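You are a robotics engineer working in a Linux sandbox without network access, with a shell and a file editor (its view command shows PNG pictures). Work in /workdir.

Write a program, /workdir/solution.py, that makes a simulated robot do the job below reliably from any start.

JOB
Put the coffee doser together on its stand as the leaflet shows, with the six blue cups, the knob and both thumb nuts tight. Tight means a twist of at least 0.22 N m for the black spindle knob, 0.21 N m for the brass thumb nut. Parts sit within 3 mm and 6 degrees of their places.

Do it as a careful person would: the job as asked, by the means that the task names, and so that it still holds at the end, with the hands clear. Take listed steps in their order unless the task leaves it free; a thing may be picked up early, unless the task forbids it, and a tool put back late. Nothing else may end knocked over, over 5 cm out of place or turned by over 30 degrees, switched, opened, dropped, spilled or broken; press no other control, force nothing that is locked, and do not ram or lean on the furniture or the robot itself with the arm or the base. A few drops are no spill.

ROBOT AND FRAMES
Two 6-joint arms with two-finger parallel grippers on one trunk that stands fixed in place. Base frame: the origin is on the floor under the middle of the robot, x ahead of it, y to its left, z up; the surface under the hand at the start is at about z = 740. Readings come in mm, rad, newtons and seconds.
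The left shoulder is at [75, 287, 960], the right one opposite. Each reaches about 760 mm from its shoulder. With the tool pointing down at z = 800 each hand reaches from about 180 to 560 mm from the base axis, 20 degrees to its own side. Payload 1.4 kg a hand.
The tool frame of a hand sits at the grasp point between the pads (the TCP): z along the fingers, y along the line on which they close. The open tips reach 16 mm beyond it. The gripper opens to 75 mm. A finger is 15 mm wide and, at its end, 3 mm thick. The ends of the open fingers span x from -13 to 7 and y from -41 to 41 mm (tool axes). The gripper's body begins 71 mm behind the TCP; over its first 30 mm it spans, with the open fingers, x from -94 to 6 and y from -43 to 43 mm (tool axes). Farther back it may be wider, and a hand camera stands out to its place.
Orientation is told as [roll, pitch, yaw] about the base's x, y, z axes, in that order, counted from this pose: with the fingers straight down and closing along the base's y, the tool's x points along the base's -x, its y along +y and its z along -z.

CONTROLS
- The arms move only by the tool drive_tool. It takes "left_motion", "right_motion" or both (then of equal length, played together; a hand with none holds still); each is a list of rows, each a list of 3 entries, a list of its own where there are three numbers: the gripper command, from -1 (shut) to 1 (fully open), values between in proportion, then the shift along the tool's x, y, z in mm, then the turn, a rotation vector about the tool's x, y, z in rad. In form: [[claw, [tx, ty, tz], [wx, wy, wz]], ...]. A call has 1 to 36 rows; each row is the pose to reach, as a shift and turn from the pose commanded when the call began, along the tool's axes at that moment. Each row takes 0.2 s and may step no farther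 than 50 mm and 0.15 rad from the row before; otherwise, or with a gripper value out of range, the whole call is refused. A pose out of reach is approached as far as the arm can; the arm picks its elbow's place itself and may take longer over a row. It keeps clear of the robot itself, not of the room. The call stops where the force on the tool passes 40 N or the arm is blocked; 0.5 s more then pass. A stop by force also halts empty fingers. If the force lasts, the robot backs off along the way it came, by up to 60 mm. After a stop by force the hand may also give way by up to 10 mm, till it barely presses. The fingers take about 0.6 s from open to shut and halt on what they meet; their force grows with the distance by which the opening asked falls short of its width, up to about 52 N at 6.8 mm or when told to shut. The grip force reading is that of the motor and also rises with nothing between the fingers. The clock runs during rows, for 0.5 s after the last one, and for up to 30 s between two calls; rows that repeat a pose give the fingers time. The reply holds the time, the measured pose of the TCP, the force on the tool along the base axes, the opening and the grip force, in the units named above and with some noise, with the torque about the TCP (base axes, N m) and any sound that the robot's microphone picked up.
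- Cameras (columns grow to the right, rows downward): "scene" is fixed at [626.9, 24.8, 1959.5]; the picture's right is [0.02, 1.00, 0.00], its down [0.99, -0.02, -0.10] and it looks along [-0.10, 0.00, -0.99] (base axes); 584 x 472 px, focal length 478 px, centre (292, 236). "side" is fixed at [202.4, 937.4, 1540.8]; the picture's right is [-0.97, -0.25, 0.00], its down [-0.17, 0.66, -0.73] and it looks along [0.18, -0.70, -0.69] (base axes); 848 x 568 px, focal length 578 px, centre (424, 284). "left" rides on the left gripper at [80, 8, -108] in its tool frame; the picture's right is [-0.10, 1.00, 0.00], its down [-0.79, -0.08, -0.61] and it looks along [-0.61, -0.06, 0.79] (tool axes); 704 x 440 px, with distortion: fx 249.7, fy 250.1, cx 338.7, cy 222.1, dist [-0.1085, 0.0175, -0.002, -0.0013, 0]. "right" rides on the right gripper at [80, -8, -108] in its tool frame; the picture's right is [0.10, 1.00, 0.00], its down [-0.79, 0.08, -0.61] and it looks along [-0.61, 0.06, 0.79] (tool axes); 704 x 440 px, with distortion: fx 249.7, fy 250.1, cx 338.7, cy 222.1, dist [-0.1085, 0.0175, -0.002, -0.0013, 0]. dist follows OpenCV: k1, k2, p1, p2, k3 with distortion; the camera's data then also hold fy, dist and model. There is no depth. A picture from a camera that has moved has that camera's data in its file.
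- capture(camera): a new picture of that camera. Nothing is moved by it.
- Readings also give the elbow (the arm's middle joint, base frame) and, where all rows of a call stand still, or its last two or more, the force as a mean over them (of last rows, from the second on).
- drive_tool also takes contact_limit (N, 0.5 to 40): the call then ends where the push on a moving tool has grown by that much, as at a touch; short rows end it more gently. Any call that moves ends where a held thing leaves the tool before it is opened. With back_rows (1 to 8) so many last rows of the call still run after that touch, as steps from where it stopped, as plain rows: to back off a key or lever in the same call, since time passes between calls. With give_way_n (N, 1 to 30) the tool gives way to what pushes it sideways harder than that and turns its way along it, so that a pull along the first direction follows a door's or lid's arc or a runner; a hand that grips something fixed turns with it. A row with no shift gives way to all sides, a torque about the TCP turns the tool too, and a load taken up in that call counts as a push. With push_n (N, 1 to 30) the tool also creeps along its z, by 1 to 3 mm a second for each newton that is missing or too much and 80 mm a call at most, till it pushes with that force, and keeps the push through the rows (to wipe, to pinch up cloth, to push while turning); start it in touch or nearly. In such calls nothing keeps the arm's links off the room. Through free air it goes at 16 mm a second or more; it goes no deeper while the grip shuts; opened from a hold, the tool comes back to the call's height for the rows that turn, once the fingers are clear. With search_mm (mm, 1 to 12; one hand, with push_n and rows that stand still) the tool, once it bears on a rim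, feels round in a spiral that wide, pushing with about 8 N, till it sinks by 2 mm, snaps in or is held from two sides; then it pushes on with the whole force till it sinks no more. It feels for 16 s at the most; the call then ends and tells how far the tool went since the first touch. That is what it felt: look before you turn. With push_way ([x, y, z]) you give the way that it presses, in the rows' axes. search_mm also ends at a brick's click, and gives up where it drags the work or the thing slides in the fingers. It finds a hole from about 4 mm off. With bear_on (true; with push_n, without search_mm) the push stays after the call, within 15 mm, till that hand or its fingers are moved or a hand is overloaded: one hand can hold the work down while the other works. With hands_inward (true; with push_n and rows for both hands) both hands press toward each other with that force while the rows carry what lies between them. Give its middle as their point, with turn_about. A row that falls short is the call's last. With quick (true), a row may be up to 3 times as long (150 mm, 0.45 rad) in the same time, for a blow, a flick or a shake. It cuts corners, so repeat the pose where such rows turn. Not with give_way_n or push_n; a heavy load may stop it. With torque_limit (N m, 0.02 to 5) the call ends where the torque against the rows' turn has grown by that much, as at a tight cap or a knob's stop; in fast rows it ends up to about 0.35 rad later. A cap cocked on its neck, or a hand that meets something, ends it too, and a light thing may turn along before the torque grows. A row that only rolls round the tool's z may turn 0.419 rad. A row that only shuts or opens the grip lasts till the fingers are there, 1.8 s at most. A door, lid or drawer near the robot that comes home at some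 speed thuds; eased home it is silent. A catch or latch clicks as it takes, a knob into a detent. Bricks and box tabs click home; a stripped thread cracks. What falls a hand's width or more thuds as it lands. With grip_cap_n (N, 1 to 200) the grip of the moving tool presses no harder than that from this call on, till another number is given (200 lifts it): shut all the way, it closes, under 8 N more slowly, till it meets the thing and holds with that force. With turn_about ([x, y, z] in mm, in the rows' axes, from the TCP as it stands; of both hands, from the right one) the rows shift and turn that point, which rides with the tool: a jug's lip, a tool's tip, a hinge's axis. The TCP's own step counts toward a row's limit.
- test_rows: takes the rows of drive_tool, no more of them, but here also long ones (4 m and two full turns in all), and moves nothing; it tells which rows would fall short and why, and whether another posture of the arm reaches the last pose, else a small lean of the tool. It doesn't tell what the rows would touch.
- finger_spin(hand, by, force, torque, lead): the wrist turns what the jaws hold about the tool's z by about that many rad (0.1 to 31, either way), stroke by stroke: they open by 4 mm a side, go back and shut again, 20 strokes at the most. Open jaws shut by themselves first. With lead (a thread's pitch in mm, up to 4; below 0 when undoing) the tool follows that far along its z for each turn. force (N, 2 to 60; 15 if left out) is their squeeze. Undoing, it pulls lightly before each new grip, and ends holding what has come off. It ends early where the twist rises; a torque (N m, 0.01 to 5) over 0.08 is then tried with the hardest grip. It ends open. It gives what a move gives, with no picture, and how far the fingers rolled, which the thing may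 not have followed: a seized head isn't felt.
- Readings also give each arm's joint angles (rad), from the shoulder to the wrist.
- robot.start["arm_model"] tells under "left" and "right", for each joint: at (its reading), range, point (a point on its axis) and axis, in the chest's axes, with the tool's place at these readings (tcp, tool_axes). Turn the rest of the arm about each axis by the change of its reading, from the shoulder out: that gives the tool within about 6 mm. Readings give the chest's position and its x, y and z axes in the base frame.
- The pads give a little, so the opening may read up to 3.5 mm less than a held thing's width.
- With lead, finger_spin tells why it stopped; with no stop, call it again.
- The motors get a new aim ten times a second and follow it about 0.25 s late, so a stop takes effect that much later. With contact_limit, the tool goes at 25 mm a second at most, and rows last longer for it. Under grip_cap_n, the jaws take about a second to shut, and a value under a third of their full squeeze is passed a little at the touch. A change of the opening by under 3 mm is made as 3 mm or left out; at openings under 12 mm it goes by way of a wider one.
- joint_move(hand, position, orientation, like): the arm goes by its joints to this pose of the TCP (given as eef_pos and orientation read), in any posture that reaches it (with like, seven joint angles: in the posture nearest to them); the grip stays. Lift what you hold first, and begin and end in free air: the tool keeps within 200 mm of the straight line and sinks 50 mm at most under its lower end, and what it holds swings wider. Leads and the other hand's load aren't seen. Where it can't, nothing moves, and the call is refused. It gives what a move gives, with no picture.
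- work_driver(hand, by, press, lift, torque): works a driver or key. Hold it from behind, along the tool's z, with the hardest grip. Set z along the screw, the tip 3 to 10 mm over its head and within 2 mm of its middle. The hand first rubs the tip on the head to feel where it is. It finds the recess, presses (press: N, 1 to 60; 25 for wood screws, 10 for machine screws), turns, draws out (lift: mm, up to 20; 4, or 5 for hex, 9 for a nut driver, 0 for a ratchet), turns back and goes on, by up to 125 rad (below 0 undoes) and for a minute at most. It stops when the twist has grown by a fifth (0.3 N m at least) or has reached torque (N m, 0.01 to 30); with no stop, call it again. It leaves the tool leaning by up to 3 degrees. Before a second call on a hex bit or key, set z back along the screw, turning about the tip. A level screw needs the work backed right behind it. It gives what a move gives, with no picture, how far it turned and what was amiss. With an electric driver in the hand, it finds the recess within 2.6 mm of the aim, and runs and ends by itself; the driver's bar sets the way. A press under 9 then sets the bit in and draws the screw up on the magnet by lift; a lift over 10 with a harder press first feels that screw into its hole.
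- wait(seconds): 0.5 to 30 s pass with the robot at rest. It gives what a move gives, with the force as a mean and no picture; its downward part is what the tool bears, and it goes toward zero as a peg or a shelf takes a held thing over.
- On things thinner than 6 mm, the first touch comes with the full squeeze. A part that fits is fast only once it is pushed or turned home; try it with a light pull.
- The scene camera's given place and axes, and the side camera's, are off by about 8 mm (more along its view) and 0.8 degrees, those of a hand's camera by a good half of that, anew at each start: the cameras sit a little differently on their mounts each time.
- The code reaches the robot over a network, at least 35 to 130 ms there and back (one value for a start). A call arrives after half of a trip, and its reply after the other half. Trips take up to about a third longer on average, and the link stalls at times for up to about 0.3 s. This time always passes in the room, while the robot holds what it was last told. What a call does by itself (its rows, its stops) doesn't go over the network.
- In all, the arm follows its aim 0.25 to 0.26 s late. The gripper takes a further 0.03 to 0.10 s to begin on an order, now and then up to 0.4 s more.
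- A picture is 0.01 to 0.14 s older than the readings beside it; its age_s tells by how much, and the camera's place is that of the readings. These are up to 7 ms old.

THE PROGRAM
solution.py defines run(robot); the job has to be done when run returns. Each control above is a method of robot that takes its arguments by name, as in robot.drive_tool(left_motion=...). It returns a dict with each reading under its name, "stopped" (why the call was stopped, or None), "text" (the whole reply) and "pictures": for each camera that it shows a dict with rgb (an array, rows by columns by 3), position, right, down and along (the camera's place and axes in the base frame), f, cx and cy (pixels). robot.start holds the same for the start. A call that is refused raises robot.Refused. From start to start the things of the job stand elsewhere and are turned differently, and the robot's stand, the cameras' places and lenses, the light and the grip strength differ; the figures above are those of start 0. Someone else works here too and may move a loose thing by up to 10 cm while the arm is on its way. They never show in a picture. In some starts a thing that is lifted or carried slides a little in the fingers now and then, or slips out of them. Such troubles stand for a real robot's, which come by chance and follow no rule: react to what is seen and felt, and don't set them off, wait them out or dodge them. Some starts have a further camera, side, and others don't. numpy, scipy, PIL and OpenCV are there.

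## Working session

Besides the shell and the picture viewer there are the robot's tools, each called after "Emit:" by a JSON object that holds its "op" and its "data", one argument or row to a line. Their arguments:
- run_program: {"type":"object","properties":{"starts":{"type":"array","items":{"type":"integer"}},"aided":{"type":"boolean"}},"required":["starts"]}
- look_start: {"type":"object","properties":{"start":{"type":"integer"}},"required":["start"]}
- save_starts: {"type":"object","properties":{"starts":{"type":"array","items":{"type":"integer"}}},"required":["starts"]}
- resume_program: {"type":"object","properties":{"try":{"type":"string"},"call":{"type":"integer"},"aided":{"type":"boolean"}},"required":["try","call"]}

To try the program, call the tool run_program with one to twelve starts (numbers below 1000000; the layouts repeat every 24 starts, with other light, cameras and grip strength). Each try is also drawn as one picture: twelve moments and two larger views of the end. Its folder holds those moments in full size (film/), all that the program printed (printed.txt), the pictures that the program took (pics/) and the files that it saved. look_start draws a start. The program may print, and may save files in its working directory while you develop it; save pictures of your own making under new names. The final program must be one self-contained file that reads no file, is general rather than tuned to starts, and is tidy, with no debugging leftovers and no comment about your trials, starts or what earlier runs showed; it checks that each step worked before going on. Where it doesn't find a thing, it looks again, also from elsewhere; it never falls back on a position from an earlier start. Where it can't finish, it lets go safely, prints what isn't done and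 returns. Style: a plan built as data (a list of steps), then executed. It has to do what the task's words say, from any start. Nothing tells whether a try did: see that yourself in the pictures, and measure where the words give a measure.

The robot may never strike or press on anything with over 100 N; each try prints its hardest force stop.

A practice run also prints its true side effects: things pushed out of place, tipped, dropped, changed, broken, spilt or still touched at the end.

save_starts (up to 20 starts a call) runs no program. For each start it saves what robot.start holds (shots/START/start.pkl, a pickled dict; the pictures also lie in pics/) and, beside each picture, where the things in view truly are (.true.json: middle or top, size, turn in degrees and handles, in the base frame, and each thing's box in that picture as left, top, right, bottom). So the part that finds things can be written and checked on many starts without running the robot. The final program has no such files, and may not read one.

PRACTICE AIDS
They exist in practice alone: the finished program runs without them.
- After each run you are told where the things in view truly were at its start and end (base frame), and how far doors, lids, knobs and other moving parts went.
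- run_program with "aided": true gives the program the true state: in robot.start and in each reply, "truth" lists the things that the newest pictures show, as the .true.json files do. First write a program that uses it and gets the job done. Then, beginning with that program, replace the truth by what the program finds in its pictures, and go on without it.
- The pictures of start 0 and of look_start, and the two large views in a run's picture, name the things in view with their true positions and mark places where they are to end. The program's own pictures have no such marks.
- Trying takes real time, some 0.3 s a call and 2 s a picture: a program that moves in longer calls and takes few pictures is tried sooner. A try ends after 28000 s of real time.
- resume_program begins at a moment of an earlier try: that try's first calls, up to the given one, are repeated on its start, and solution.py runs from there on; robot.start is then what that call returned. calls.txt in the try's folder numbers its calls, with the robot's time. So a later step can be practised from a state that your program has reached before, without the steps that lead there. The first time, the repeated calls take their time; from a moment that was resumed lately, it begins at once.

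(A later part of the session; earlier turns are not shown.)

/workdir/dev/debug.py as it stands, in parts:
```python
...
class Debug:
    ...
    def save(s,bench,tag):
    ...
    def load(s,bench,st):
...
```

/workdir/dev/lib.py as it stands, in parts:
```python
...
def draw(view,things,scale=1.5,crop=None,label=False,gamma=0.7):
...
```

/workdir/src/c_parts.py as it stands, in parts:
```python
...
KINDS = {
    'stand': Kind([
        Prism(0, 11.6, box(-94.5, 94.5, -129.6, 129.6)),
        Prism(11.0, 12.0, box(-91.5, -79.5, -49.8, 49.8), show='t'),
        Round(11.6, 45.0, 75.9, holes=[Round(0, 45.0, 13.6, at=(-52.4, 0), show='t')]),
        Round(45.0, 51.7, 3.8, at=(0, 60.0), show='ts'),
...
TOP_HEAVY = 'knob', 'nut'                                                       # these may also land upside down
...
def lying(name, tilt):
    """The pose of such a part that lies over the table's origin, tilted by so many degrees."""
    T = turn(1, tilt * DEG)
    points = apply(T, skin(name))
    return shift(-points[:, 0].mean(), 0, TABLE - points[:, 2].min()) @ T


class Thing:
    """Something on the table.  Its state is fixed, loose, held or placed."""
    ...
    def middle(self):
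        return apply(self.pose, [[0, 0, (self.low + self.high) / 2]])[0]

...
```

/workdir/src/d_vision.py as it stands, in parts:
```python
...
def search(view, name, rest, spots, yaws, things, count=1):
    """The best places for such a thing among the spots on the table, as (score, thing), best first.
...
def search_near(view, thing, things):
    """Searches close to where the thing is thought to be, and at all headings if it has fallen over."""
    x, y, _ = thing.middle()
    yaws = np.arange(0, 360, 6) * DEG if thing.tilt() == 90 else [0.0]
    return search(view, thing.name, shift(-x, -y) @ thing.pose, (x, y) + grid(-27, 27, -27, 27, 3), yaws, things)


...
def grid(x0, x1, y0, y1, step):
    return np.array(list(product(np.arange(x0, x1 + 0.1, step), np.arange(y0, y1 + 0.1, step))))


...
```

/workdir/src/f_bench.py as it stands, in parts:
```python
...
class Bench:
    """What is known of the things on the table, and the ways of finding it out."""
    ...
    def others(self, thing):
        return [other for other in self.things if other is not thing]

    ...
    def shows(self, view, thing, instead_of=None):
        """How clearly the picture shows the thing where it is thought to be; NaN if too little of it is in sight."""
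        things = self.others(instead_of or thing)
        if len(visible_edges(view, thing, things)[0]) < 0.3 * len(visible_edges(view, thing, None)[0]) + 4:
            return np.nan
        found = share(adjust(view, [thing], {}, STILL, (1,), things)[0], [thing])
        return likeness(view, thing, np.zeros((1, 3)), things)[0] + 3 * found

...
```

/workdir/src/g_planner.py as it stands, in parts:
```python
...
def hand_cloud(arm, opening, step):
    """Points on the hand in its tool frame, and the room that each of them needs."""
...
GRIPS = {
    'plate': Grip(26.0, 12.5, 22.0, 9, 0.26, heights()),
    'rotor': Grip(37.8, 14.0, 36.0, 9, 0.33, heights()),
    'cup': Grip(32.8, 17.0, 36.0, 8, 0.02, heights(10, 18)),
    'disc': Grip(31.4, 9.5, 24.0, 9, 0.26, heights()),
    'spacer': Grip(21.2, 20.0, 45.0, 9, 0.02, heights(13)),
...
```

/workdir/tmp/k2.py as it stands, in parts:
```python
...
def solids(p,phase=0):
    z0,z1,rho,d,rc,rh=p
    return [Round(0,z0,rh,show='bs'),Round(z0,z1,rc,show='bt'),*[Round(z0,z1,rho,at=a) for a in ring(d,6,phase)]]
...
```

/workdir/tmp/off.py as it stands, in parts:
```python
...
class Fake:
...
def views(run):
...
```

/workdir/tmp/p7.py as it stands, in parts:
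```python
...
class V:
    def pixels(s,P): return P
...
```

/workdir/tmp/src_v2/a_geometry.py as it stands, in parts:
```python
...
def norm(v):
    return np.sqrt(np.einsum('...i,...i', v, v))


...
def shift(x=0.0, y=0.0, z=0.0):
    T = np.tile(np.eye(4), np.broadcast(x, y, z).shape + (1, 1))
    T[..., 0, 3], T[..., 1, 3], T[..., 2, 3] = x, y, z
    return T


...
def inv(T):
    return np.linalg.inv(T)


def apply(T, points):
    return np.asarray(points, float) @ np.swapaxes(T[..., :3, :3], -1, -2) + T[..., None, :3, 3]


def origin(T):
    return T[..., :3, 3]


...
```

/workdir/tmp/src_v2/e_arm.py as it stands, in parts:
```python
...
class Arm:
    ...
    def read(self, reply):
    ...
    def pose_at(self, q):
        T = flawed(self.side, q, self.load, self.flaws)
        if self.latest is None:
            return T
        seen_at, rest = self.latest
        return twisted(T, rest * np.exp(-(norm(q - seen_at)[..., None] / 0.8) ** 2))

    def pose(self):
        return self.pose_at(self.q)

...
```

Emit:
{"op": "run_program", "data": {
  "starts": [600,605],
  "aided": true
}}

```text
start 600: the program ran to its end; ended at 785 s after 289 calls; force stops 0; side effects: none; picture: runs/048_start600/film.png
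truly, at the start (base frame, mm): white wear plate middle [558.0, 400.0, 751.0], turned -70.0 degrees; cup rotor middle [357.0, 356.0, 758.0], turned -76.0 degrees; blue dosing cup middle [296.0, 146.0, 762.0], turned -45.0 degrees; blue dosing cup middle [548.0, -260.0, 762.0], turned 94.0 degrees; blue dosing cup middle [447.0, -153.0, 762.0], turned 161.0 degrees; blue dosing cup middle [349.0, -3.0, 762.0], turned -54.0 degrees; blue dosing cup middle [411.0, -82.0, 762.0], turned 4.0 degrees; blue dosing cup middle [439.0, -346.0, 762.0], turned 157.0 degrees; gold top disc middle [513.0, 546.0, 752.0], turned -85.0 degrees; black spacer middle [360.0, 155.0, 762.0], turned 34.0 degrees; black spacer middle [275.0, 75.0, 762.0], turned -4.0 degrees; hopper bridge middle [502.0, -20.0, 746.0], turned 3.0 degrees; clear hopper middle [660.0, -123.0, 782.0], turned -93.0 degrees; hopper lid middle [725.0, -262.0, 755.0], turned -141.0 degrees; black spindle knob middle [667.0, 170.0, 751.0], turned -48.0 degrees; brass thumb nut middle [279.0, -23.0, 747.0], turned 128.0 degrees
truly, at the end (base frame, mm): white wear plate middle [558.0, 400.0, 751.0], turned -70.0 degrees; cup rotor middle [357.0, 356.0, 758.0], turned -76.0 degrees; blue dosing cup middle [296.0, 146.0, 762.0], turned -45.0 degrees; blue dosing cup middle [548.0, -260.0, 762.0], turned 94.0 degrees; blue dosing cup middle [447.0, -153.0, 762.0], turned 161.0 degrees; blue dosing cup middle [349.0, -3.0, 762.0], turned -54.0 degrees; blue dosing cup middle [411.0, -82.0, 762.0], turned 4.0 degrees; blue dosing cup middle [439.0, -346.0, 762.0], turned 157.0 degrees; gold top disc middle [513.0, 546.0, 752.0], turned -85.0 degrees; black spacer middle [360.0, 155.0, 762.0], turned 34.0 degrees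; black spacer middle [275.0, 75.0, 762.0], turned -4.0 degrees; hopper bridge middle [502.0, -20.0, 746.0], turned 3.0 degrees; clear hopper middle [660.0, -123.0, 782.0], turned -93.0 degrees; hopper lid middle [725.0, -262.0, 755.0], turned -141.0 degrees; black spindle knob middle [518.0, 155.0, 875.0], turned 15.0 degrees; brass thumb nut middle [570.0, 252.0, 870.0], turned -171.0 degrees
Trouble: the knob is not where it was
Trouble: the knob does not lie as it seemed to
Trouble: the nut does not lie as it seemed to
END t 785.4 calls 289 cpu 275.951675015

start 605: the program ran to its end; ended at 712 s after 263 calls; force stops 0; side effects: none; picture: runs/048_start605/film.png
truly, at the start (base frame, mm): white wear plate middle [558.0, 250.0, 751.0], turned -70.0 degrees; cup rotor middle [380.0, 218.0, 758.0], turned -85.0 degrees; blue dosing cup middle [410.0, -472.0, 762.0], turned -53.0 degrees; blue dosing cup middle [346.0, -254.0, 762.0], turned 154.0 degrees; blue dosing cup middle [511.0, -434.0, 762.0], turned 96.0 degrees; blue dosing cup middle [379.0, -49.0, 762.0], turned -144.0 degrees; blue dosing cup middle [301.0, -335.0, 762.0], turned 146.0 degrees; blue dosing cup middle [627.0, -392.0, 762.0], turned 162.0 degrees; gold top disc middle [481.0, 416.0, 752.0], turned -94.0 degrees; black spacer middle [651.0, 14.0, 762.0], turned 114.0 degrees; black spacer middle [409.0, -311.0, 762.0], turned 32.0 degrees; hopper bridge middle [508.0, -184.0, 746.0], turned 2.0 degrees; clear hopper middle [578.0, -285.0, 788.0], turned -90.0 degrees; hopper lid middle [674.0, -489.0, 755.0], turned 137.0 degrees; black spindle knob middle [302.0, -110.0, 751.0], turned -173.0 degrees; brass thumb nut middle [296.0, 6.0, 747.0],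 turned -65.0 degrees
truly, at the end (base frame, mm): white wear plate middle [558.0, 250.0, 751.0], turned -70.0 degrees; cup rotor middle [380.0, 218.0, 758.0], turned -85.0 degrees; blue dosing cup middle [410.0, -472.0, 762.0], turned -53.0 degrees; blue dosing cup middle [346.0, -254.0, 762.0], turned 154.0 degrees; blue dosing cup middle [511.0, -434.0, 762.0], turned 96.0 degrees; blue dosing cup middle [379.0, -49.0, 762.0], turned -144.0 degrees; blue dosing cup middle [301.0, -335.0, 762.0], turned 146.0 degrees; blue dosing cup middle [627.0, -392.0, 762.0], turned 162.0 degrees; gold top disc middle [481.0, 416.0, 752.0], turned -94.0 degrees; black spacer middle [651.0, 14.0, 762.0], turned 114.0 degrees; black spacer middle [409.0, -311.0, 762.0], turned 32.0 degrees; hopper bridge middle [508.0, -184.0, 746.0], turned 2.0 degrees; clear hopper middle [578.0, -285.0, 788.0], turned -90.0 degrees; hopper lid middle [674.0, -489.0, 755.0], turned 137.0 degrees; black spindle knob middle [518.0, 5.0, 875.0], turned -97.0 degrees; brass thumb nut middle [570.0, -92.0, 870.0], turned -114.0 degrees
Trouble: the knob does not lie as it seemed to
Trouble: the nut does not lie as it seemed to
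END t 712.2 calls 263 cpu 215.17094110000002
```

```bash
cd /workdir; for s in 600 605; do grep "^==\|^\*\*\|^Trouble\|tilts\|find\|gone\|shifted\|down\|  hold\|slid \|gap\|\[.* drive" runs/048_start$s/log.txt | sed -n '/state ready/,$p' | cut -c1-190; echo; done
```

```text
== state ready call 39 t 108.5
** pick nut [356.5  77.6 740. ] right cost 9.0 lean 47 yaw 120 -> -85 [ 3.6 -6.2 17.1] to [ 289.4 -342.7  753.8] tilt 0 -> 90 t 108
   tilts [(4.39, 0), (4.12, 0), (2.26, 90), (2.72, 180)]
   gap 26.8 52.2
   hold [-0.   0.3  1.7  1.8  4.2 -3.6]
   slid [-0.1 -0.8  0.2 -8.2  8.   0.1]
   down [ 0.7 -2.   5.5 -7.5  4.2  5.8]
== edge [([279.0, -23.0, 747.0], 128.0, 0)] [ 292.  -345.3  753.8]
== edge [([279.0, -23.0, 747.0], 128.0, 0)]
** pick nut [ 292.  -345.3  753.8] right cost 3.6 lean 130 yaw 95 -> -15 [ 3.5 -6.1 -0.7] to [ 540. -450.  755.] tilt 90 -> 180 t 175
   tilts [(4.11, 90), (2.32, 0), (3.87, 90), (2.15, 180)]
   gap 26.8 51.4
   hold [  0.5  -0.8  -1.1  -4.9 -11.3   1.4]
   slid [ -0.1  -0.1   0.2 -15.5  -0.9   0. ]
   down [ 1.4 -1.   0.1 -4.3 -5.5 -3.3]
== upturned [([279.0, -23.0, 747.0], 128.0, 0)] [ 541.5 -450.9  755. ]
   find nut [(2.37, [537.7, -449.9, 740.0], 0)]
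** pick knob [663.6 156.4 740. ] left cost 16.6 lean 52 yaw -60 -> 152 [-4.1  7.1 24. ] to [347.5 494.8 758.7] tilt 0 -> 90 t 236
   tilts [(3.55, 0), (3.35, 0), (2.75, 90), (2.07, 180)]
   gap 39.0 52.1
   hold [ -0.3  -0.2  -1.   14.  -10.7   5.1]
   slid [-0.   0.2  0.  -4.8  7.3 -0.4]
   down [  2.5  -1.2  10.4 -20.5 -21.2   0.5]
== edge [([374.0, 486.0, 751.0], 154.0, 0)] [349.9 493.7 758.7]
== edge [([374.0, 486.0, 751.0], 154.0, 0)]
** pick knob [349.9 493.7 758.7] left cost 3.6 lean 127 yaw -35 -> -77 [-1.   5.4  5. ] to [ 290.  -300.   761.9] tilt 90 -> 180 t 301
   tilts [(0.53, 90), (0.16, 0), (0.39, 90), (0.21, 180)]
Trouble: the knob is not where it was
   find knob [(2.77, [398.3, 551.6, 740.0], 0)]
** pick knob [398.3 551.6 740. ] left cost 9.2 lean 47 yaw 110 -> 145 [ 2.1 -5.9 20.6] to [347.5 494.8 758.7] tilt 0 -> 90 t 334
   tilts [(3.92, 0), (3.69, 0), (2.75, 90), (2.07, 180)]
   gap 38.7 51.7
   hold [ 0.1 -0.9 -1.2 11.5 -8.3  1.6]
   slid [ 0.3 -0.4  0.1  3.6  6.3  0.1]
   down [ 1.8  1.1  1.2  6.6 -2.7 -0.6]
== edge [([342.0, 514.0, 760.0], -125.0, 90)] [349.6 495.5 758.7]
== edge [([342.0, 514.0, 760.0], -125.0, 90)]
** pick knob [349.6 495.5 758.7] left cost 3.6 lean 127 yaw -35 -> -77 [ 1.9 -5.2  5. ] to [ 290.  -300.   761.9] tilt 90 -> 180 t 388
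   tilts [(4.45, 90), (2.43, 0), (4.16, 90), (1.89, 180)]
   gap 38.5 52.2
   hold [-0.3 -1.1 -0.2 14.9 -2.7  3.7]
   slid [  0.3  -0.2  -0.2 -10.1  -0.8   0.2]
   down [ 0.1 -1.8  0.8 -7.  -5.  -0.1]
== upturned [([293.0, -287.0, 751.0], -122.0, 180)] [ 290.4 -301.7  761.9]
   find knob [(2.13, [289.0, -297.8, 740.0], 0)]
== state flipped call 158 t 451.4
** pick knob [ 289.  -297.8  740. ] left cost 1.4 lean 40 yaw -70 -> -20 [-1.9  5.3 21.4] to [515.2 141.3 861. ] tilt 0 -> 0 t 451
   tilts [(2.72, 0), (2.56, 0), (3.07, 90), (3.39, 180)]
Trouble: the knob does not lie as it seemed to
** pick knob [ 290.8 -301.5  761.9] left cost 6.5 lean 127 yaw -70 -> -60 [1.9 5.2 5. ] to [379.6 487.2 758.7] tilt 180 -> 90 t 484
   tilts [(3.75, 180), (2.14, 0), (1.88, 90), (3.52, 180)]
   gap 39.5 51.3
   hold [ 0.1 -0.  -2.3 -5.6  0.5 -6.8]
   slid [ 0.5  0.6 -0.  -7.4  3.9 -0. ]
   down [  2.3   0.6   1.7   4.6 -10.   -0.4]
** pick knob [382.9 487.6 758.7] left cost 2.4 lean 47 yaw 119 -> -20 [ 2.1  5.9 20.6] to [515.2 141.3 861. ] tilt 90 -> 0 t 558
   tilts [(4.16, 90), (2.65, 0), (3.93, 90), (1.81, 180)]
   gap 39.8 52.3
   hold [ 0.3  0.6 -0.3 -0.1 -9.2  6.7]
   slid [-0.3 -0.6 -0.1 -3.9  5.1 -0. ]
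== put knob [([518.0, 155.0, 875.0], 15.0, 0)]
** pick nut [276.3 -38.4 740. ] left cost 1.0 lean 30 yaw -60 -> 0 [-2.6  4.6 18.8] to [567.1 238.4 861. ] tilt 0 -> 0 t 601
   tilts [(4.91, 0), (4.66, 0), (3.27, 90), (3.41, 180)]
   gap 26.5 52.2
   hold [-0.6  1.   2.1  1.1 -8.1 -1.3]
   slid [-0.1  0.1  0.3  9.4  1.4 -0. ]
== put nut [([570.0, 252.0, 870.0], -171.0, 0)]
** pick nut [ 537.7 -449.9  740. ] right cost 2.0 lean 44 yaw -10 -> 40 [-6.8  1.2 17.5] to [567.3  44.4 861. ] tilt 0 -> 0 t 635
   tilts [(3.34, 0), (3.3, 0), (2.46, 90), (3.85, 180)]
Trouble: the nut does not lie as it seemed to
** pick nut [ 541.  -451.2  755. ] right cost 6.1 lean 130 yaw -10 -> 70 [ 6.9  1.2 -0.7] to [ 307.5 -373.1  753.8] tilt 180 -> 90 t 658
   tilts [(4.19, 180), (2.92, 0), (1.95, 90), (3.95, 180)]
   gap 26.8 52.6
   hold [ 0.6 -0.3  0.7 -1.1 -8.7  4.5]
   slid [-0.   0.9 -0.1  7.  -5.9  0. ]
   down [ 1.4  0.3 -0.2 -2.8 -6.2  6.6]
** pick nut [ 310.6 -372.8  753.8] right cost 2.8 lean 50 yaw -109 -> 40 [ 7.3  1.3 16.7] to [567.3  44.4 861. ] tilt 90 -> 0 t 720
   tilts [(4.16, 90), (2.0, 0), (3.79, 90), (2.05, 180)]
   gap 26.5 51.9
   hold [  2.7  -0.4   0.1 -10.1  14.1  -2.5]
   slid [ -0.2   0.2  -0.4  -5.7 -14.9  -0. ]
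== put nut [([570.0, 252.0, 870.0], -171.0, 0)]

== state ready call 40 t 117.4
** pick nut [299.7   6.6 740. ] left cost 9.7 lean 47 yaw -120 -> -77 [ 3.6  6.2 17.1] to [338.4 457.1 753.8] tilt 0 -> 90 t 117
   tilts [(4.39, 0), (4.14, 0), (2.67, 90), (2.81, 180)]
   gap 26.7 57.2
   hold [ 0.4  0.2 -0.2  0.7 -5.4 -7.1]
   slid [  0.8   0.6   0.  -10.8   5.6   0.1]
   down [ 0.2  0.8  2.4  5.2 -0.3  4. ]
== edge [([338.0, 449.0, 754.0], 13.0, 90)] [336.5 457.2 753.8]
== edge [([338.0, 449.0, 754.0], 13.0, 90)]
** pick nut [336.5 457.2 753.8] left cost 3.5 lean 130 yaw 102 -> -77 [ 3.5  6.1 -0.7] to [ 290. -200.  755.] tilt 90 -> 180 t 180
   tilts [(4.14, 90), (2.28, 0), (3.77, 90), (2.26, 180)]
   gap 26.7 56.9
   hold [  0.9   0.3  -0.8  17.2 -10.1  -1.5]
   slid [ -0.7   0.1   0.3   2.7 -13.2   0. ]
   down [ 0.9 -0.8  0.4 -3.7 -4.   0. ]
== upturned [([287.0, -201.0, 747.0], -143.0, 180)] [ 291.5 -200.4  755. ]
   find holder [(1.37, [581.9, -282.7, 740.0], 0)]
   find nut [(2.2, [290.2, -201.3, 740.0], 0)]
** pick knob [ 304.7 -109.8  740. ] left cost 8.3 lean 47 yaw -120 -> 73 [ 3.1  5.4 20.6] to [287.3 391.3 758.7] tilt 0 -> 90 t 240
   tilts [(3.39, 0), (3.15, 0), (2.78, 90), (2.06, 180)]
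   gap 39.3 57.4
   hold [-0.7 -1.   0.3 -3.4  2.1  8.7]
   slid [-0.2 -0.3 -0.   1.   8.1  0. ]
   down [ 1.8  1.2  1.7 -2.2  0.1  6.6]
== edge [([284.0, 404.0, 761.0], -17.0, 90)] [289.7 392.6 758.7]
== edge [([284.0, 404.0, 761.0], -17.0, 90)]
** pick knob [289.7 392.6 758.7] left cost 4.1 lean 133 yaw -104 -> -70 [2.6 4.5 4.3] to [ 290.  -100.   761.9] tilt 90 -> 180 t 310
   tilts [(2.86, 90), (1.68, 0), (4.13, 90), (1.5, 180)]
   gap 39.0 56.8
   hold [ 1.   1.8 -0.7  3.2  4.2  3.8]
   slid [ 0.1 -0.1 -0.1 -4.2  0.2  0.2]
   down [ 2.8 -0.3  0.3 -6.3 -9.6  4.9]
== upturned [([290.0, -99.0, 751.0], 1.0, 180)] [293.4 -99.6 761.9]
   find holder [(1.23, [582.6, -284.3, 740.0], 0)]
   find knob [(2.11, [293.3, -100.3, 740.0], 0)]
== state flipped call 129 t 374.8
** pick knob [ 293.3 -100.3  740. ] left cost 0.7 lean 30 yaw -60 -> -30 [-2.3  4.  22.3] to [521.5   6.5 861. ] tilt 0 -> 0 t 375
   tilts [(1.35, 0), (3.04, 0), (2.89, 90), (3.73, 180)]
Trouble: the knob does not lie as it seemed to
   find holder [(1.35, [582.4, -284.2, 740.0], 0)]
** pick knob [293.2 -99.2 761.9] left cost 5.0 lean 133 yaw -70 -> -55 [1.8 4.8 4.3] to [310.2 417.6 758.7] tilt 180 -> 90 t 405
   tilts [(4.08, 180), (2.12, 0), (2.56, 90), (3.84, 180)]
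   gap 39.0 56.8
   hold [ 0.3 -0.7 -2.6 15.2  0.7  0.4]
   slid [-0.4 -0.2  0.1 -7.5 -4.8  0.4]
   down [ 1.8  0.7  0.8  4.6 -6.4 -1.5]
** pick knob [313.7 419.4 758.7] left cost 2.2 lean 47 yaw 124 -> -30 [ 2.1  5.9 20.6] to [521.5   6.5 861. ] tilt 90 -> 0 t 472
   tilts [(4.14, 90), (2.47, 0), (3.89, 90), (2.05, 180)]
   gap 39.6 57.2
   hold [-0.5 -1.9 -0.5  1.6  3.4  4.6]
   slid [-0.3 -0.6 -0.1  0.6  3.8 -0.1]
== put knob [([518.0, 5.0, 875.0], -97.0, 0)]
** pick nut [314.5  93.5 740. ] left cost 1.1 lean 30 yaw -50 -> -20 [-3.4  4.1 18.8] to [573.1 103.7 861. ] tilt 0 -> 0 t 528
   tilts [(5.0, 0), (4.75, 0), (2.78, 90), (3.39, 180)]
   gap 26.7 57.1
   hold [-0.3  0.4  0.2  0.4 -5.2  3.9]
   slid [-0.1  0.1  0.1  6.   1.4 -0.1]
== put nut [([287.0, -201.0, 747.0], -143.0, 180)]
** pick nut [ 290.2 -190.4  740. ] right cost 1.7 lean 30 yaw 60 -> 20 [-2.6 -4.6 18.8] to [573.9 -90.3 861. ] tilt 0 -> 0 t 560
   tilts [(1.23, 0), (3.91, 0), (2.3, 90), (4.01, 180)]
Trouble: the nut does not lie as it seemed to
   find holder [(1.37, [581.9, -282.4, 740.0], 0)]
** pick nut [ 290.1 -200.7  755. ] right cost 7.8 lean 130 yaw 70 -> -127 [ 2.4 -6.6 -0.7] to [ 300.5 -490.8  753.8] tilt 180 -> 90 t 588
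   tilts [(4.28, 180), (2.8, 0), (1.69, 90), (4.03, 180)]
   gap 26.7 57.2
   hold [ 0.7 -0.1 -0.1  1.2 -2.9 -4.4]
   slid [ -0.4  -0.3  -0.3 -11.8  -0.5  -0.3]
   down [-0.4  1.5  0.1 11.4  1.6 -1.7]
** pick nut [ 299.7 -489.   753.8] right cost 2.9 lean 50 yaw 54 -> 20 [ 2.5 -7.  16.7] to [573.9 -90.3 861. ] tilt 90 -> 0 t 660
   tilts [(3.6, 90), (2.02, 0), (4.26, 90), (2.01, 180)]
   gap 26.1 57.0
   hold [-0.8 -0.8  0.2 30.2  5.9 -6.5]
   slid [ 0.2 -0.2 -0.5  9.9  1.3  0. ]
== put nut [([570.0, -92.0, 870.0], -114.0, 0)]
```

```bash
cd /workdir; cat > tmp/p8.py <<'E'
exec(open('/workdir/tmp/off.py').read())
import io,contextlib
for run in sys.argv[1:]:
    b=Bench(Fake()); out=[]; 
    for v,th in views(run):
        b.things=th; tcp=origin(v.pose@inv(v.mount))
        for t in th:
            d=norm(t.middle()-tcp)
            if t.name in TOP_HEAVY and t.state=='loose' and d<75 and v.gap>GRIPS[t.name].width+GRIPS[t.name].room+8 and not any(o.state=='held' for o in th):
                place=shift(*t.middle()[:2]); sc=[b.shows(v,t)]
                for tilt in (0,90,180):
                    f=search_near(v,Thing(t.name,place@lying(t.name,tilt)),b.others(t))
                    sc.append(b.shows(v,f[0][1],t) if f else np.nan)
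                print(run,v.n,t.name,t.tilt(),'d %.0f lean %.0f'%(d,np.degrees(np.arccos(-(v.pose@inv(v.mount))[2,2]))),*['%.2f'%s for s in sc],flush=True)
E
R=$(ls runs/0{28,36,38,40,41,46}*/looks.pkl | sed 's/runs.//;s/.looks.*//'); echo $R | wc -w
(OMP_NUM_THREADS=1 timeout 570 python3 tmp/p8.py 048_start600 048_start605 $(echo "$R" | tac | awk 'NR%2') > tmp/o1.txt 2>&1 & OMP_NUM_THREADS=1 timeout 570 python3 tmp/p8.py $(echo "$R" | tac | awk 'NR%2==0') > tmp/o2.txt 2>&1; wait); cat tmp/o1.txt tmp/o2.txt | wc -l; grep ^048 tmp/o1.txt; cat tmp/o1.txt tmp/o2.txt | grep -v ^048 | awk '{u=($9>$10?$9:$10); print $1,$2,$3,$6,$8,u,"m90",u-$11,"m180",u-$12}' > tmp/o3.txt; echo worst90; sort -k8 -g tmp/o3.txt | head -8; echo worst180; sort -k10 -g tmp/o3.txt | head -10
```

```text
52
187
048_start600 43 nut 0 d 51 lean 47 4.12 4.11 2.25 2.72
048_start600 64 nut 90 d 48 lean 40 3.86 2.32 3.87 2.15
048_start600 87 knob 0 d 64 lean 52 3.30 3.35 2.76 2.06
048_start600 110 knob 90 d 50 lean 36 0.28 0.16 0.39 0.21
048_start600 118 knob 0 d 53 lean 46 3.68 3.70 2.74 2.06
048_start600 138 knob 90 d 51 lean 36 4.20 2.43 4.16 1.89
048_start600 162 knob 0 d 59 lean 40 2.46 2.53 3.06 3.39
048_start600 173 knob 180 d 53 lean 54 3.50 1.63 1.88 3.52
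048_start600 193 knob 90 d 53 lean 43 3.92 2.64 3.95 1.80
048_start600 214 nut 0 d 55 lean 30 4.66 4.66 3.26 3.41
048_start600 234 nut 0 d 54 lean 44 3.09 3.31 2.46 3.85
048_start600 243 nut 180 d 50 lean 50 3.94 2.92 1.95 3.94
048_start600 262 nut 90 d 48 lean 40 3.90 2.00 3.78 2.05
048_start605 44 nut 0 d 50 lean 47 4.15 4.15 2.68 2.81
048_start605 64 nut 90 d 49 lean 40 3.91 2.28 3.78 2.27
048_start605 87 knob 0 d 55 lean 47 3.17 3.18 2.82 2.08
048_start605 111 knob 90 d 49 lean 43 2.59 2.17 4.15 1.42
048_start605 133 knob 0 d 57 lean 30 1.10 3.04 2.86 3.73
048_start605 144 knob 180 d 49 lean 47 3.84 2.09 2.51 3.85
048_start605 164 knob 90 d 51 lean 43 3.89 2.47 3.89 2.05
048_start605 192 nut 0 d 54 lean 30 4.79 4.79 2.81 3.44
048_start605 213 nut 0 d 53 lean 30 0.98 3.91 2.29 4.01
048_start605 223 nut 180 d 50 lean 50 4.02 2.81 1.69 4.02
048_start605 242 nut 90 d 49 lean 40 3.35 2.02 4.26 2.17
worst90
ret = um.true_divide(    m90 0 m180 0
ret = um.true_divide(    m90 0 m180 0
return _methods._mean(a, axis=axis,    m90 0 m180 0
return _methods._mean(a, axis=axis,    m90 0 m180 0
040_start204 364 knob 58 40 3.44 m90 -0.26 m180 1.31
028_start195 318 knob 57 23 2.84 m90 -0.15 m180 1.09
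028_start204 348 knob 59 40 3.48 m90 -0.13 m180 1.27
038_start229 403 knob 57 40 3.52 m90 -0.03 m180 1.2
worst180
numpy/_core/_methods.py:136: RuntimeWarning: invalid in   m90 0 m180 0
numpy/_core/_methods.py:136: RuntimeWarning: invalid in   m90 0 m180 0
numpy/_core/fromnumeric.py:3860: RuntimeWarning: Mean slice.   m90 0 m180 0
numpy/_core/fromnumeric.py:3860: RuntimeWarning: Mean slice.   m90 0 m180 0
ret = um.true_divide(    m90 0 m180 0
ret = um.true_divide(    m90 0 m180 0
return _methods._mean(a, axis=axis,    m90 0 m180 0
return _methods._mean(a, axis=axis,    m90 0 m180 0
028_start204 476 nut 53 40 nan m90 0 m180 0
038_start233 558 nut 53 31 3.17 m90 0.67 m180 0.55
```

```bash
cd /workdir; grep -n "down \[" -B5 -A2 runs/048_start600/log.txt | sed -n '1,30p' | cut -c1-200; cat > tmp/q1.py <<'E'
import pickle,numpy as np
np.set_printoptions(precision=2,suppress=True,linewidth=200)
D=pickle.load(open('/workdir/runs/048_start600/drives.pkl','rb'))
for d in D:
    if d['held'] and d['wrench'] is not None: print(d['n'],d['held'],'q',d['q'],'err',(d['path'][-1]-d['q'])*1e3,'lag',(d['aim']-d['q'])*1e3,'F',d['F'])
E
python3 tmp/q1.py | head -8
```

```text
38-   look#47 r d [-0.3 -0.1  0.1] [-1.4  0.  -2.3] sta0.61 cup0.66 cup0.63 nut0.67 spa0.74 spa0.85
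39-   hold [-0.   0.3  1.7  1.8  4.2 -3.6]
40-   look#51 r d [-1.2  1.5 -0.8] [0.5 3.8 4.5] nut0.69
41-   look#53 r d [-1.1  0.7  1. ] [-0.1  3.8 -3.1] nut0.64
42-   slid [-0.1 -0.8  0.2 -8.2  8.   0.1]
43:   down [ 0.7 -2.   5.5 -7.5  4.2  5.8]
44-   look#58 r d [-0.7 -0.9  0.3] [-0.3 -1.5 -3.5] nut0.57
45-== edge [([279.0, -23.0, 747.0], 128.0, 0)] [ 292.  -345.3  753.8]
--
54-   look#71 r d [0.1 0.  0. ] [1.4 0.9 0.2] nut0.64
55-   hold [  0.5  -0.8  -1.1  -4.9 -11.3   1.4]
56-   look#75 r d [-0.7 -0.4 -0.1] [-0.4  5.  -1.8] nut0.66
57-   look#77 r d [ 0.3  0.1 -1.3] [ 2.2 -3.1 -1.2] nut0.65
58-   slid [ -0.1  -0.1   0.2 -15.5  -0.9   0. ]
59:   down [ 1.4 -1.   0.1 -4.3 -5.5 -3.3]
60-   look#82 r d [-0.2  0.2 -0.6] [-0.4  1.8  0.8] nut0.62
61-== upturned [([279.0, -23.0, 747.0], 128.0, 0)] [ 541.5 -450.9  755. ]
--
69-   look#94 l d [-0.4  0.4  0.1] [1.4 2.1 1.2] sta0.72 kno0.75
70-   hold [ -0.3  -0.2  -1.   14.  -10.7   5.1]
71-   look#98 l d [ 4.5 -3.3  2.9] [ 9.9 18.2 -7.8] kno0.71
72-   look#100 l d [-1.3  1.  -2.2] [-21.8 -21.4   2.2] kno0.72
73-   slid [-0.   0.2  0.  -4.8  7.3 -0.4]
74:   down [  2.5  -1.2  10.4 -20.5 -21.2   0.5]
75-   look#105 l d [-0.3  0.1 -1.8] [-6.  -4.   7.2] sta0.76 kno0.13
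76-== edge [([374.0, 486.0, 751.0], 154.0, 0)] [349.9 493.7 758.7]
--
89-   look#123 l d [ 0. -0. -0.] [-3.  -1.  -0.1] kno0.71
90-   hold [ 0.1 -0.9 -1.2 11.5 -8.3  1.6]
91-   look#126 l d [-0.5  0.1  0. ] [-3.2 -5.3  1.3] kno0.72
54 nut q [-0.69  0.85  1.98  0.85  1.06  0.73] err [ -1.45  26.36   5.05 -28.99  -9.51  -1.02] lag [ -2.79  35.55  -2.19 -33.52 -23.54  -6.9 ] F [-2.9   0.4   8.   -0.82  0.05  0.01]
78 nut q [-0.29  0.73  2.1  -0.63  1.54  0.05] err [-0.28  4.48  1.42  0.7  -4.4  -0.27] lag [ -2.24  14.7    5.8  -13.43 -10.93   5.94] F [-0.2   0.8   2.    0.02  0.11 -0.02]
101 knob q [-1.06  0.97  1.62  1.04  0.89  1.44] err [  0.7   15.33   8.41 -39.89  26.2   14.76] lag [ -2.64  30.67  10.92 -50.38  29.04  20.22] F [ 0.1  -0.2   7.5   0.72  0.5   0.05]
129 knob q [-1.08  0.8   1.98  0.49  0.83  1.43] err [-3.54 11.63  1.19 -3.17 -0.53 -3.75] lag [ -5.51  20.76  -4.04 -10.43   1.59   5.25] F [-0.3  -1.1   3.2   0.01  0.07 -0.06]
151 knob q [ 1.13  1.1   1.3  -0.16  1.36 -0.12] err [-1.54  3.92  0.6   4.   -2.27  0.25] lag [ -9.    14.21   3.91  -8.97 -12.49   5.23] F [-0.7  -1.1   0.    0.1  -0.01  0.  ]
185 knob q [-0.22  0.98  1.56  0.88  2.17 -1.19] err [-0.47 10.58  1.02 -1.07 -2.3  -0.73] lag [ 4.68 20.34 -9.22 -9.78 12.18  5.24] F [-3.1   0.    2.2  -0.11  0.   -0.02]
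206 knob q [ 0.28  0.39  1.93  0.05  1.51 -0.05] err [ 0.05  3.21  1.66 -5.26 -0.41 -2.66] lag [ -7.32  11.46   6.59 -15.53 -11.78   5.41] F [ 0.6  -0.7   1.9   0.07  0.03  0.01]
207 knob q [ 0.28  0.4   1.93  0.03  1.51 -0.05] err [  0.42   7.07   6.9  -12.21   1.57  -2.56] lag [ -6.4   15.32  11.83 -22.48  -9.8   -3.51] F [-0.9  -0.1   4.7   0.07  0.19 -0.02]
```

```bash
cd /workdir; grep -v "nix\|ret\|return" tmp/o3.txt | grep -v nan > tmp/o4.txt; wc -l tmp/o4.txt; sort -k8 -g tmp/o4.txt | head -12;  echo; sort -k10 -g tmp/o4.txt | head -12; grep nan tmp/o1.txt tmp/o2.txt | head; cat > tmp/q1.py <<'E'
exec(open('/workdir/tmp/off.py').read())
for run in ('048_start600','048_start605'):
  b=load(run,'flipped')
  D=pickle.load(open('/workdir/runs/%s/drives.pkl'%run,'rb')); L=pickle.load(open('/workdir/runs/%s/looks.pkl'%run,'rb'))
  for d in D:
    if d['held'] and d['wrench'] is not None:
        arm=[a for a in b.arms if a.hand==d['hand']][0]
        l=[l for l in L if l['n']<d['n']][-1]
        T=l['pose']@inv(l['mount'])@inv(arm.pose_at(l['q']))@arm.pose_at(d['q'])
        if T[2,3]>800: continue
        P,room=hand_cloud(arm,30,4.0); W=apply(T,P); far=P[:,2]<-60; i=np.argmin(np.where(far,W[:,2],1e9))
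        print(d['n'],d['held'],'tcp z %.1f'%(T[2,3]-740),'lowest %.1f'%(W[i,2]-740),P[i],'axes z',T[2,:3],'F',d['F'])
E
python3 tmp/q1.py
```

```text
154 tmp/o4.txt
040_start204 364 knob 58 40 3.44 m90 -0.26 m180 1.31
028_start195 318 knob 57 23 2.84 m90 -0.15 m180 1.09
028_start204 348 knob 59 40 3.48 m90 -0.13 m180 1.27
038_start229 403 knob 57 40 3.52 m90 -0.03 m180 1.2
038_start204 367 knob 59 40 3.46 m90 0.01 m180 1.28
040_start253 396 knob 58 40 3.66 m90 0.02 m180 1.37
040_start252 353 knob 57 40 3.36 m90 0.06 m180 1.23
040_start243 319 knob 56 23 3.13 m90 0.08 m180 1.36
036_start216 42 knob 57 35 3.34 m90 0.12 m180 1.34
028_start206 348 knob 57 23 3.40 m90 0.17 m180 1.24
038_start223 358 knob 56 16 3.11 m90 0.19 m180 0.92
038_start239 336 knob 57 23 3.13 m90 0.19 m180 1.19

038_start233 558 nut 53 31 3.17 m90 0.67 m180 0.55
038_start227 548 nut 56 36 4.03 m90 1.01 m180 0.74
038_start227 44 nut 47 29 3.99 m90 0.97 m180 0.8
038_start229 405 nut 69 40 3.95 m90 1.73 m180 0.8
028_start194 42 nut 53 35 4.11 m90 0.98 m180 0.87
040_start253 398 nut 71 40 4.06 m90 1.17 m180 0.89
038_start232 329 knob 57 23 2.98 m90 0.32 m180 0.9
040_start262 470 nut 54 36 4.18 m90 0.86 m180 0.9
038_start223 358 knob 56 16 3.11 m90 0.19 m180 0.92
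046_start403 326 knob 55 24 3.25 m90 1.12 m180 0.93
046_start426 541 knob 57 53 2.95 m90 0.67 m180 0.93
040_start241 516 nut 53 35 4.02 m90 0.65 m180 0.96
tmp/o1.txt:028_start204 476 nut 0 d 53 lean 40 0.08 nan nan nan
54 nut tcp z 27.0 lowest 11.7 [-94.  45. -66.] axes z [ 0.68 -0.01 -0.74] F [-2.9   0.4   8.   -0.82  0.05  0.01]
78 nut tcp z 16.8 lowest 10.7 [  87.56    5.25 -101.17] axes z [-0.79 -0.   -0.62] F [-0.2   0.8   2.    0.02  0.11 -0.02]
101 knob tcp z 36.2 lowest 10.6 [-94. -45. -66.] axes z [ 0.61  0.35 -0.71] F [ 0.1  -0.2   7.5   0.72  0.5   0.05]
129 knob tcp z 27.6 lowest 13.2 [-94.  45. -66.] axes z [ 0.67 -0.01 -0.74] F [-0.3  -1.1   3.2   0.01  0.07 -0.06]
151 knob tcp z 17.9 lowest 7.4 [ 100.36   -8.62 -119.16] axes z [-0.81 -0.   -0.59] F [-0.7  -1.1   0.    0.1  -0.01  0.  ]
185 knob tcp z 26.6 lowest 21.5 [-94. -45. -66.] axes z [ 0.6   0.02 -0.8 ] F [-3.1   0.    2.2  -0.11  0.   -0.02]
254 nut tcp z 21.3 lowest 12.6 [-94.  45. -66.] axes z [ 0.63 -0.01 -0.78] F [-0.8   0.7   2.8   0.03 -0.04 -0.04]
55 nut tcp z 24.6 lowest 8.9 [-94.  45. -66.] axes z [ 0.68 -0.01 -0.73] F [-1.1  -1.2   7.1  -0.78 -0.21 -0.13]
76 nut tcp z 16.7 lowest 5.7 [ 84.72   0.31 -90.29] axes z [-0.79  0.01 -0.62] F [-2.    2.    0.7   0.04  0.02  0.03]
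101 knob tcp z 24.9 lowest 9.3 [-94. -45. -66.] axes z [ 0.68  0.01 -0.73] F [-0.8  -1.2   3.5   0.07 -0.01 -0.03]
122 knob tcp z 18.7 lowest 17.5 [ 84.72   0.31 -90.29] axes z [-0.74  0.   -0.68] F [-1.1   1.7   2.1   0.05  0.03  0.  ]
156 knob tcp z 23.8 lowest 8.6 [-94. -45. -66.] axes z [ 0.68  0.01 -0.74] F [ 0.7   0.3   6.   -0.6  -0.16  0.22]
234 nut tcp z 21.4 lowest 11.7 [-94.  45. -66.] axes z [ 0.64 -0.   -0.77] F [-1.2   0.7   2.8   0.02  0.04  0.06]
```

```bash
cd /workdir; cat > tmp/p9.py <<'E'
exec(open('/workdir/tmp/off.py').read())
import warnings; warnings.simplefilter('ignore')
def scores(b,v,t):
    place=shift(*t.middle()[:2]); sc=[]
    for tilt,show in ((0,'bs'),(180,'bs'),(180,'bts')):
        KINDS[t.name].solids[0].show=show
        p=Thing(t.name,place@lying(t.name,tilt))
        f=search(v,t.name,lying(t.name,tilt),t.middle()[:2]+grid(-15,15,-15,15,3),[0.],b.others(t))
        sc.append(b.shows(v,f[0][1],t) if f else np.nan)
    KINDS[t.name].solids[0].show='bs'
    return sc
for run in sys.argv[1:]:
    b=Bench(Fake())
    for v,th in views(run):
        b.things=th; tcp=origin(v.pose@inv(v.mount))
        for t in th:
            d=norm(t.middle()-tcp)
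            if t.name in TOP_HEAVY and t.state=='loose' and d<75 and not any(o.state=='held' for o in th):
                g=v.gap-GRIPS[t.name].width-GRIPS[t.name].room
                sc=scores(b,v,t)
                print(run,v.n,t.name,t.tilt(),'first' if g>8 else 'second' if d<30 else 'after','%.0f %.0f'%(d,np.degrees(np.arccos(-(v.pose@inv(v.mount))[2,2]))),*['%.2f'%s for s in (sc[0],sc[1]-sc[0],sc[2]-sc[0])],flush=True)
E
R=$(ls runs/0{28,36,38,40,41,46}*/looks.pkl | sed 's/runs.//;s/.looks.*//')
(OMP_NUM_THREADS=1 timeout 570 python3 tmp/p9.py 048_start600 048_start605 $(echo "$R" | tac | awk 'NR%2') > tmp/o1.txt 2>&1 & OMP_NUM_THREADS=1 timeout 570 python3 tmp/p9.py $(echo "$R" | tac | awk 'NR%2==0') > tmp/o2.txt 2>&1; wait); grep ^048 tmp/o1.txt | grep -v " 90 "; for k in nut knob; do for w in first second; do echo $k $w; cat tmp/o1.txt tmp/o2.txt | grep -v "^048\|nan" | grep " $k .*$w" > tmp/o3.txt; wc -l < tmp/o3.txt; sort -k9 -gr tmp/o3.txt | head -3;  sort -k10 -gr tmp/o3.txt | head -3; done; done
```

```text
048_start600 43 nut 0 first 51 47 4.11 -1.39 -1.64
048_start600 45 nut 0 second 13 47 3.76 -1.66 -1.67
048_start600 82 nut 180 after 45 52 2.70 1.12 0.84
048_start600 87 knob 0 first 64 52 3.35 -1.29 -1.24
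048_start600 89 knob 0 second 18 52 4.00 -1.80 -1.94
048_start600 118 knob 0 first 53 46 3.70 -1.64 -1.43
048_start600 120 knob 0 second 12 47 3.78 -2.18 -2.28
048_start600 155 knob 180 after 39 53 2.03 1.66 1.47
048_start600 162 knob 0 first 59 40 2.53 0.86 0.82
048_start600 173 knob 180 first 53 54 1.68 1.84 1.72
048_start600 175 knob 180 second 11 54 2.86 1.03 0.82
048_start600 214 nut 0 first 55 30 4.66 -1.25 -1.64
048_start600 216 nut 0 second 15 30 4.29 -1.53 -1.76
048_start600 234 nut 0 first 54 44 3.31 0.54 0.15
048_start600 243 nut 180 first 50 50 2.92 1.03 0.72
048_start600 245 nut 180 second 12 49 2.18 1.59 1.46
048_start605 44 nut 0 first 50 47 4.15 -1.33 -1.55
048_start605 46 nut 0 second 12 47 3.87 -1.67 -1.72
048_start605 80 nut 180 after 43 52 2.52 1.60 1.29
048_start605 87 knob 0 first 55 47 3.18 -1.10 -1.12
048_start605 89 knob 0 second 13 47 3.77 -1.55 -1.74
048_start605 126 knob 180 after 46 47 2.13 1.70 1.60
048_start605 133 knob 0 first 57 30 3.04 0.68 0.68
048_start605 144 knob 180 first 49 47 2.09 1.76 1.59
048_start605 146 knob 180 second 11 47 2.12 1.92 1.56
048_start605 192 nut 0 first 54 30 4.79 -1.35 -1.76
048_start605 194 nut 0 second 13 30 4.44 -1.83 -1.92
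048_start605 213 nut 0 first 53 30 3.91 0.10 -0.31
048_start605 223 nut 180 first 50 50 2.81 1.22 0.89
048_start605 225 nut 180 second 12 50 2.01 1.44 1.39
nut first
101
038_start233 558 nut 0 first 53 31 3.17 -0.57 -0.79
038_start229 405 nut 0 first 69 40 3.94 -0.71 -0.64
038_start227 548 nut 0 first 56 36 4.03 -0.79 -0.88
038_start229 405 nut 0 first 69 40 3.94 -0.71 -0.64
038_start233 558 nut 0 first 53 31 3.17 -0.57 -0.79
040_start253 398 nut 0 first 71 40 4.04 -0.88 -0.85
nut second
89
046_start522 743 nut 0 second 15 44 2.85 0.07 0.02
046_start450 820 nut 0 second 15 44 2.67 -0.08 -0.14
046_start474 735 nut 0 second 14 45 3.14 -0.10 -0.11
046_start522 743 nut 0 second 15 44 2.85 0.07 0.02
046_start474 735 nut 0 second 14 45 3.14 -0.10 -0.11
046_start450 820 nut 0 second 15 44 2.67 -0.08 -0.14
knob first
53
046_start403 326 knob 0 first 55 24 2.86 -0.54 -0.59
038_start232 329 knob 0 first 57 23 2.96 -0.88 -1.00
038_start223 358 knob 0 first 56 16 3.09 -0.89 -1.03
046_start403 326 knob 0 first 55 24 2.86 -0.54 -0.59
038_start232 329 knob 0 first 57 23 2.96 -0.88 -1.00
046_start426 541 knob 0 first 57 53 2.93 -0.91 -1.03
knob second
46
046_start450 561 knob 0 second 16 52 3.11 -0.58 -0.68
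038_start231 335 knob 0 second 19 35 2.72 -0.66 -0.75
028_start196 306 knob 0 second 15 31 2.75 -0.82 -0.75
046_start450 561 knob 0 second 16 52 3.11 -0.58 -0.68
038_start231 335 knob 0 second 19 35 2.72 -0.66 -0.75
028_start196 306 knob 0 second 15 31 2.75 -0.82 -0.75
```

```bash
cd /workdir; cat tmp/o1.txt tmp/o2.txt | grep -v "^048\|nan" | grep " nut .*second" | sort -k9 -gr | head -12; cat > tmp/q2.py <<'E'
exec(open('/workdir/tmp/off.py').read())
ims=[]
for run,n in (('046_start522',743),('046_start450',820),('038_start233',558),('048_start605',213),('048_start600',234),('046_start403',326)):
    b=Bench(Fake())
    for v,th in views(run):
        if v.n!=n: continue
        b.things=th; tcp=origin(v.pose@inv(v.mount)); t=min([t for t in th if t.name in TOP_HEAVY],key=lambda t:norm(t.middle()-tcp))
        u,w=v.pixels(t.middle()[None])[0].astype(int); col=[]
        for tilt in (None,0,180):
            f=[] if tilt is None else [search(v,t.name,lying(t.name,tilt),t.middle()[:2]+grid(-15,15,-15,15,3),[0.],b.others(t))[0][1]]
            col.append(draw(v,f,3,(u-42,w-36,u+42,w+36)))
        ims.append(np.vstack(col)); break
Image.fromarray(np.hstack(ims)).save('tmp/a.png')
E
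python3 tmp/q2.py
```

```text
046_start522 743 nut 0 second 15 44 2.85 0.07 0.02
046_start450 820 nut 0 second 15 44 2.67 -0.08 -0.14
046_start474 735 nut 0 second 14 45 3.14 -0.10 -0.11
046_start498 775 nut 0 second 15 44 2.72 -0.16 -0.16
046_start426 776 nut 0 second 16 44 3.26 -0.40 -0.28
028_start211 700 nut 0 second 13 47 2.98 -0.56 -0.48
038_start233 560 nut 0 second 15 31 2.65 -0.71 -0.69
040_start217 526 nut 0 second 13 35 3.40 -0.77 -0.89
038_start227 46 nut 0 second 17 30 2.11 -0.77 -0.74
040_start241 518 nut 0 second 13 35 3.32 -0.84 -0.85
038_start217 573 nut 0 second 15 35 3.43 -0.87 -0.94
036_start217 539 nut 0 second 14 35 3.52 -0.91 -1.01
numpy/_core/fromnumeric.py:3860: RuntimeWarning: Mean of empty slice.
  return _methods._mean(a, axis=axis, dtype=dtype,
numpy/_core/_methods.py:136: RuntimeWarning: invalid value encountered in divide
  ret = um.true_divide(
```

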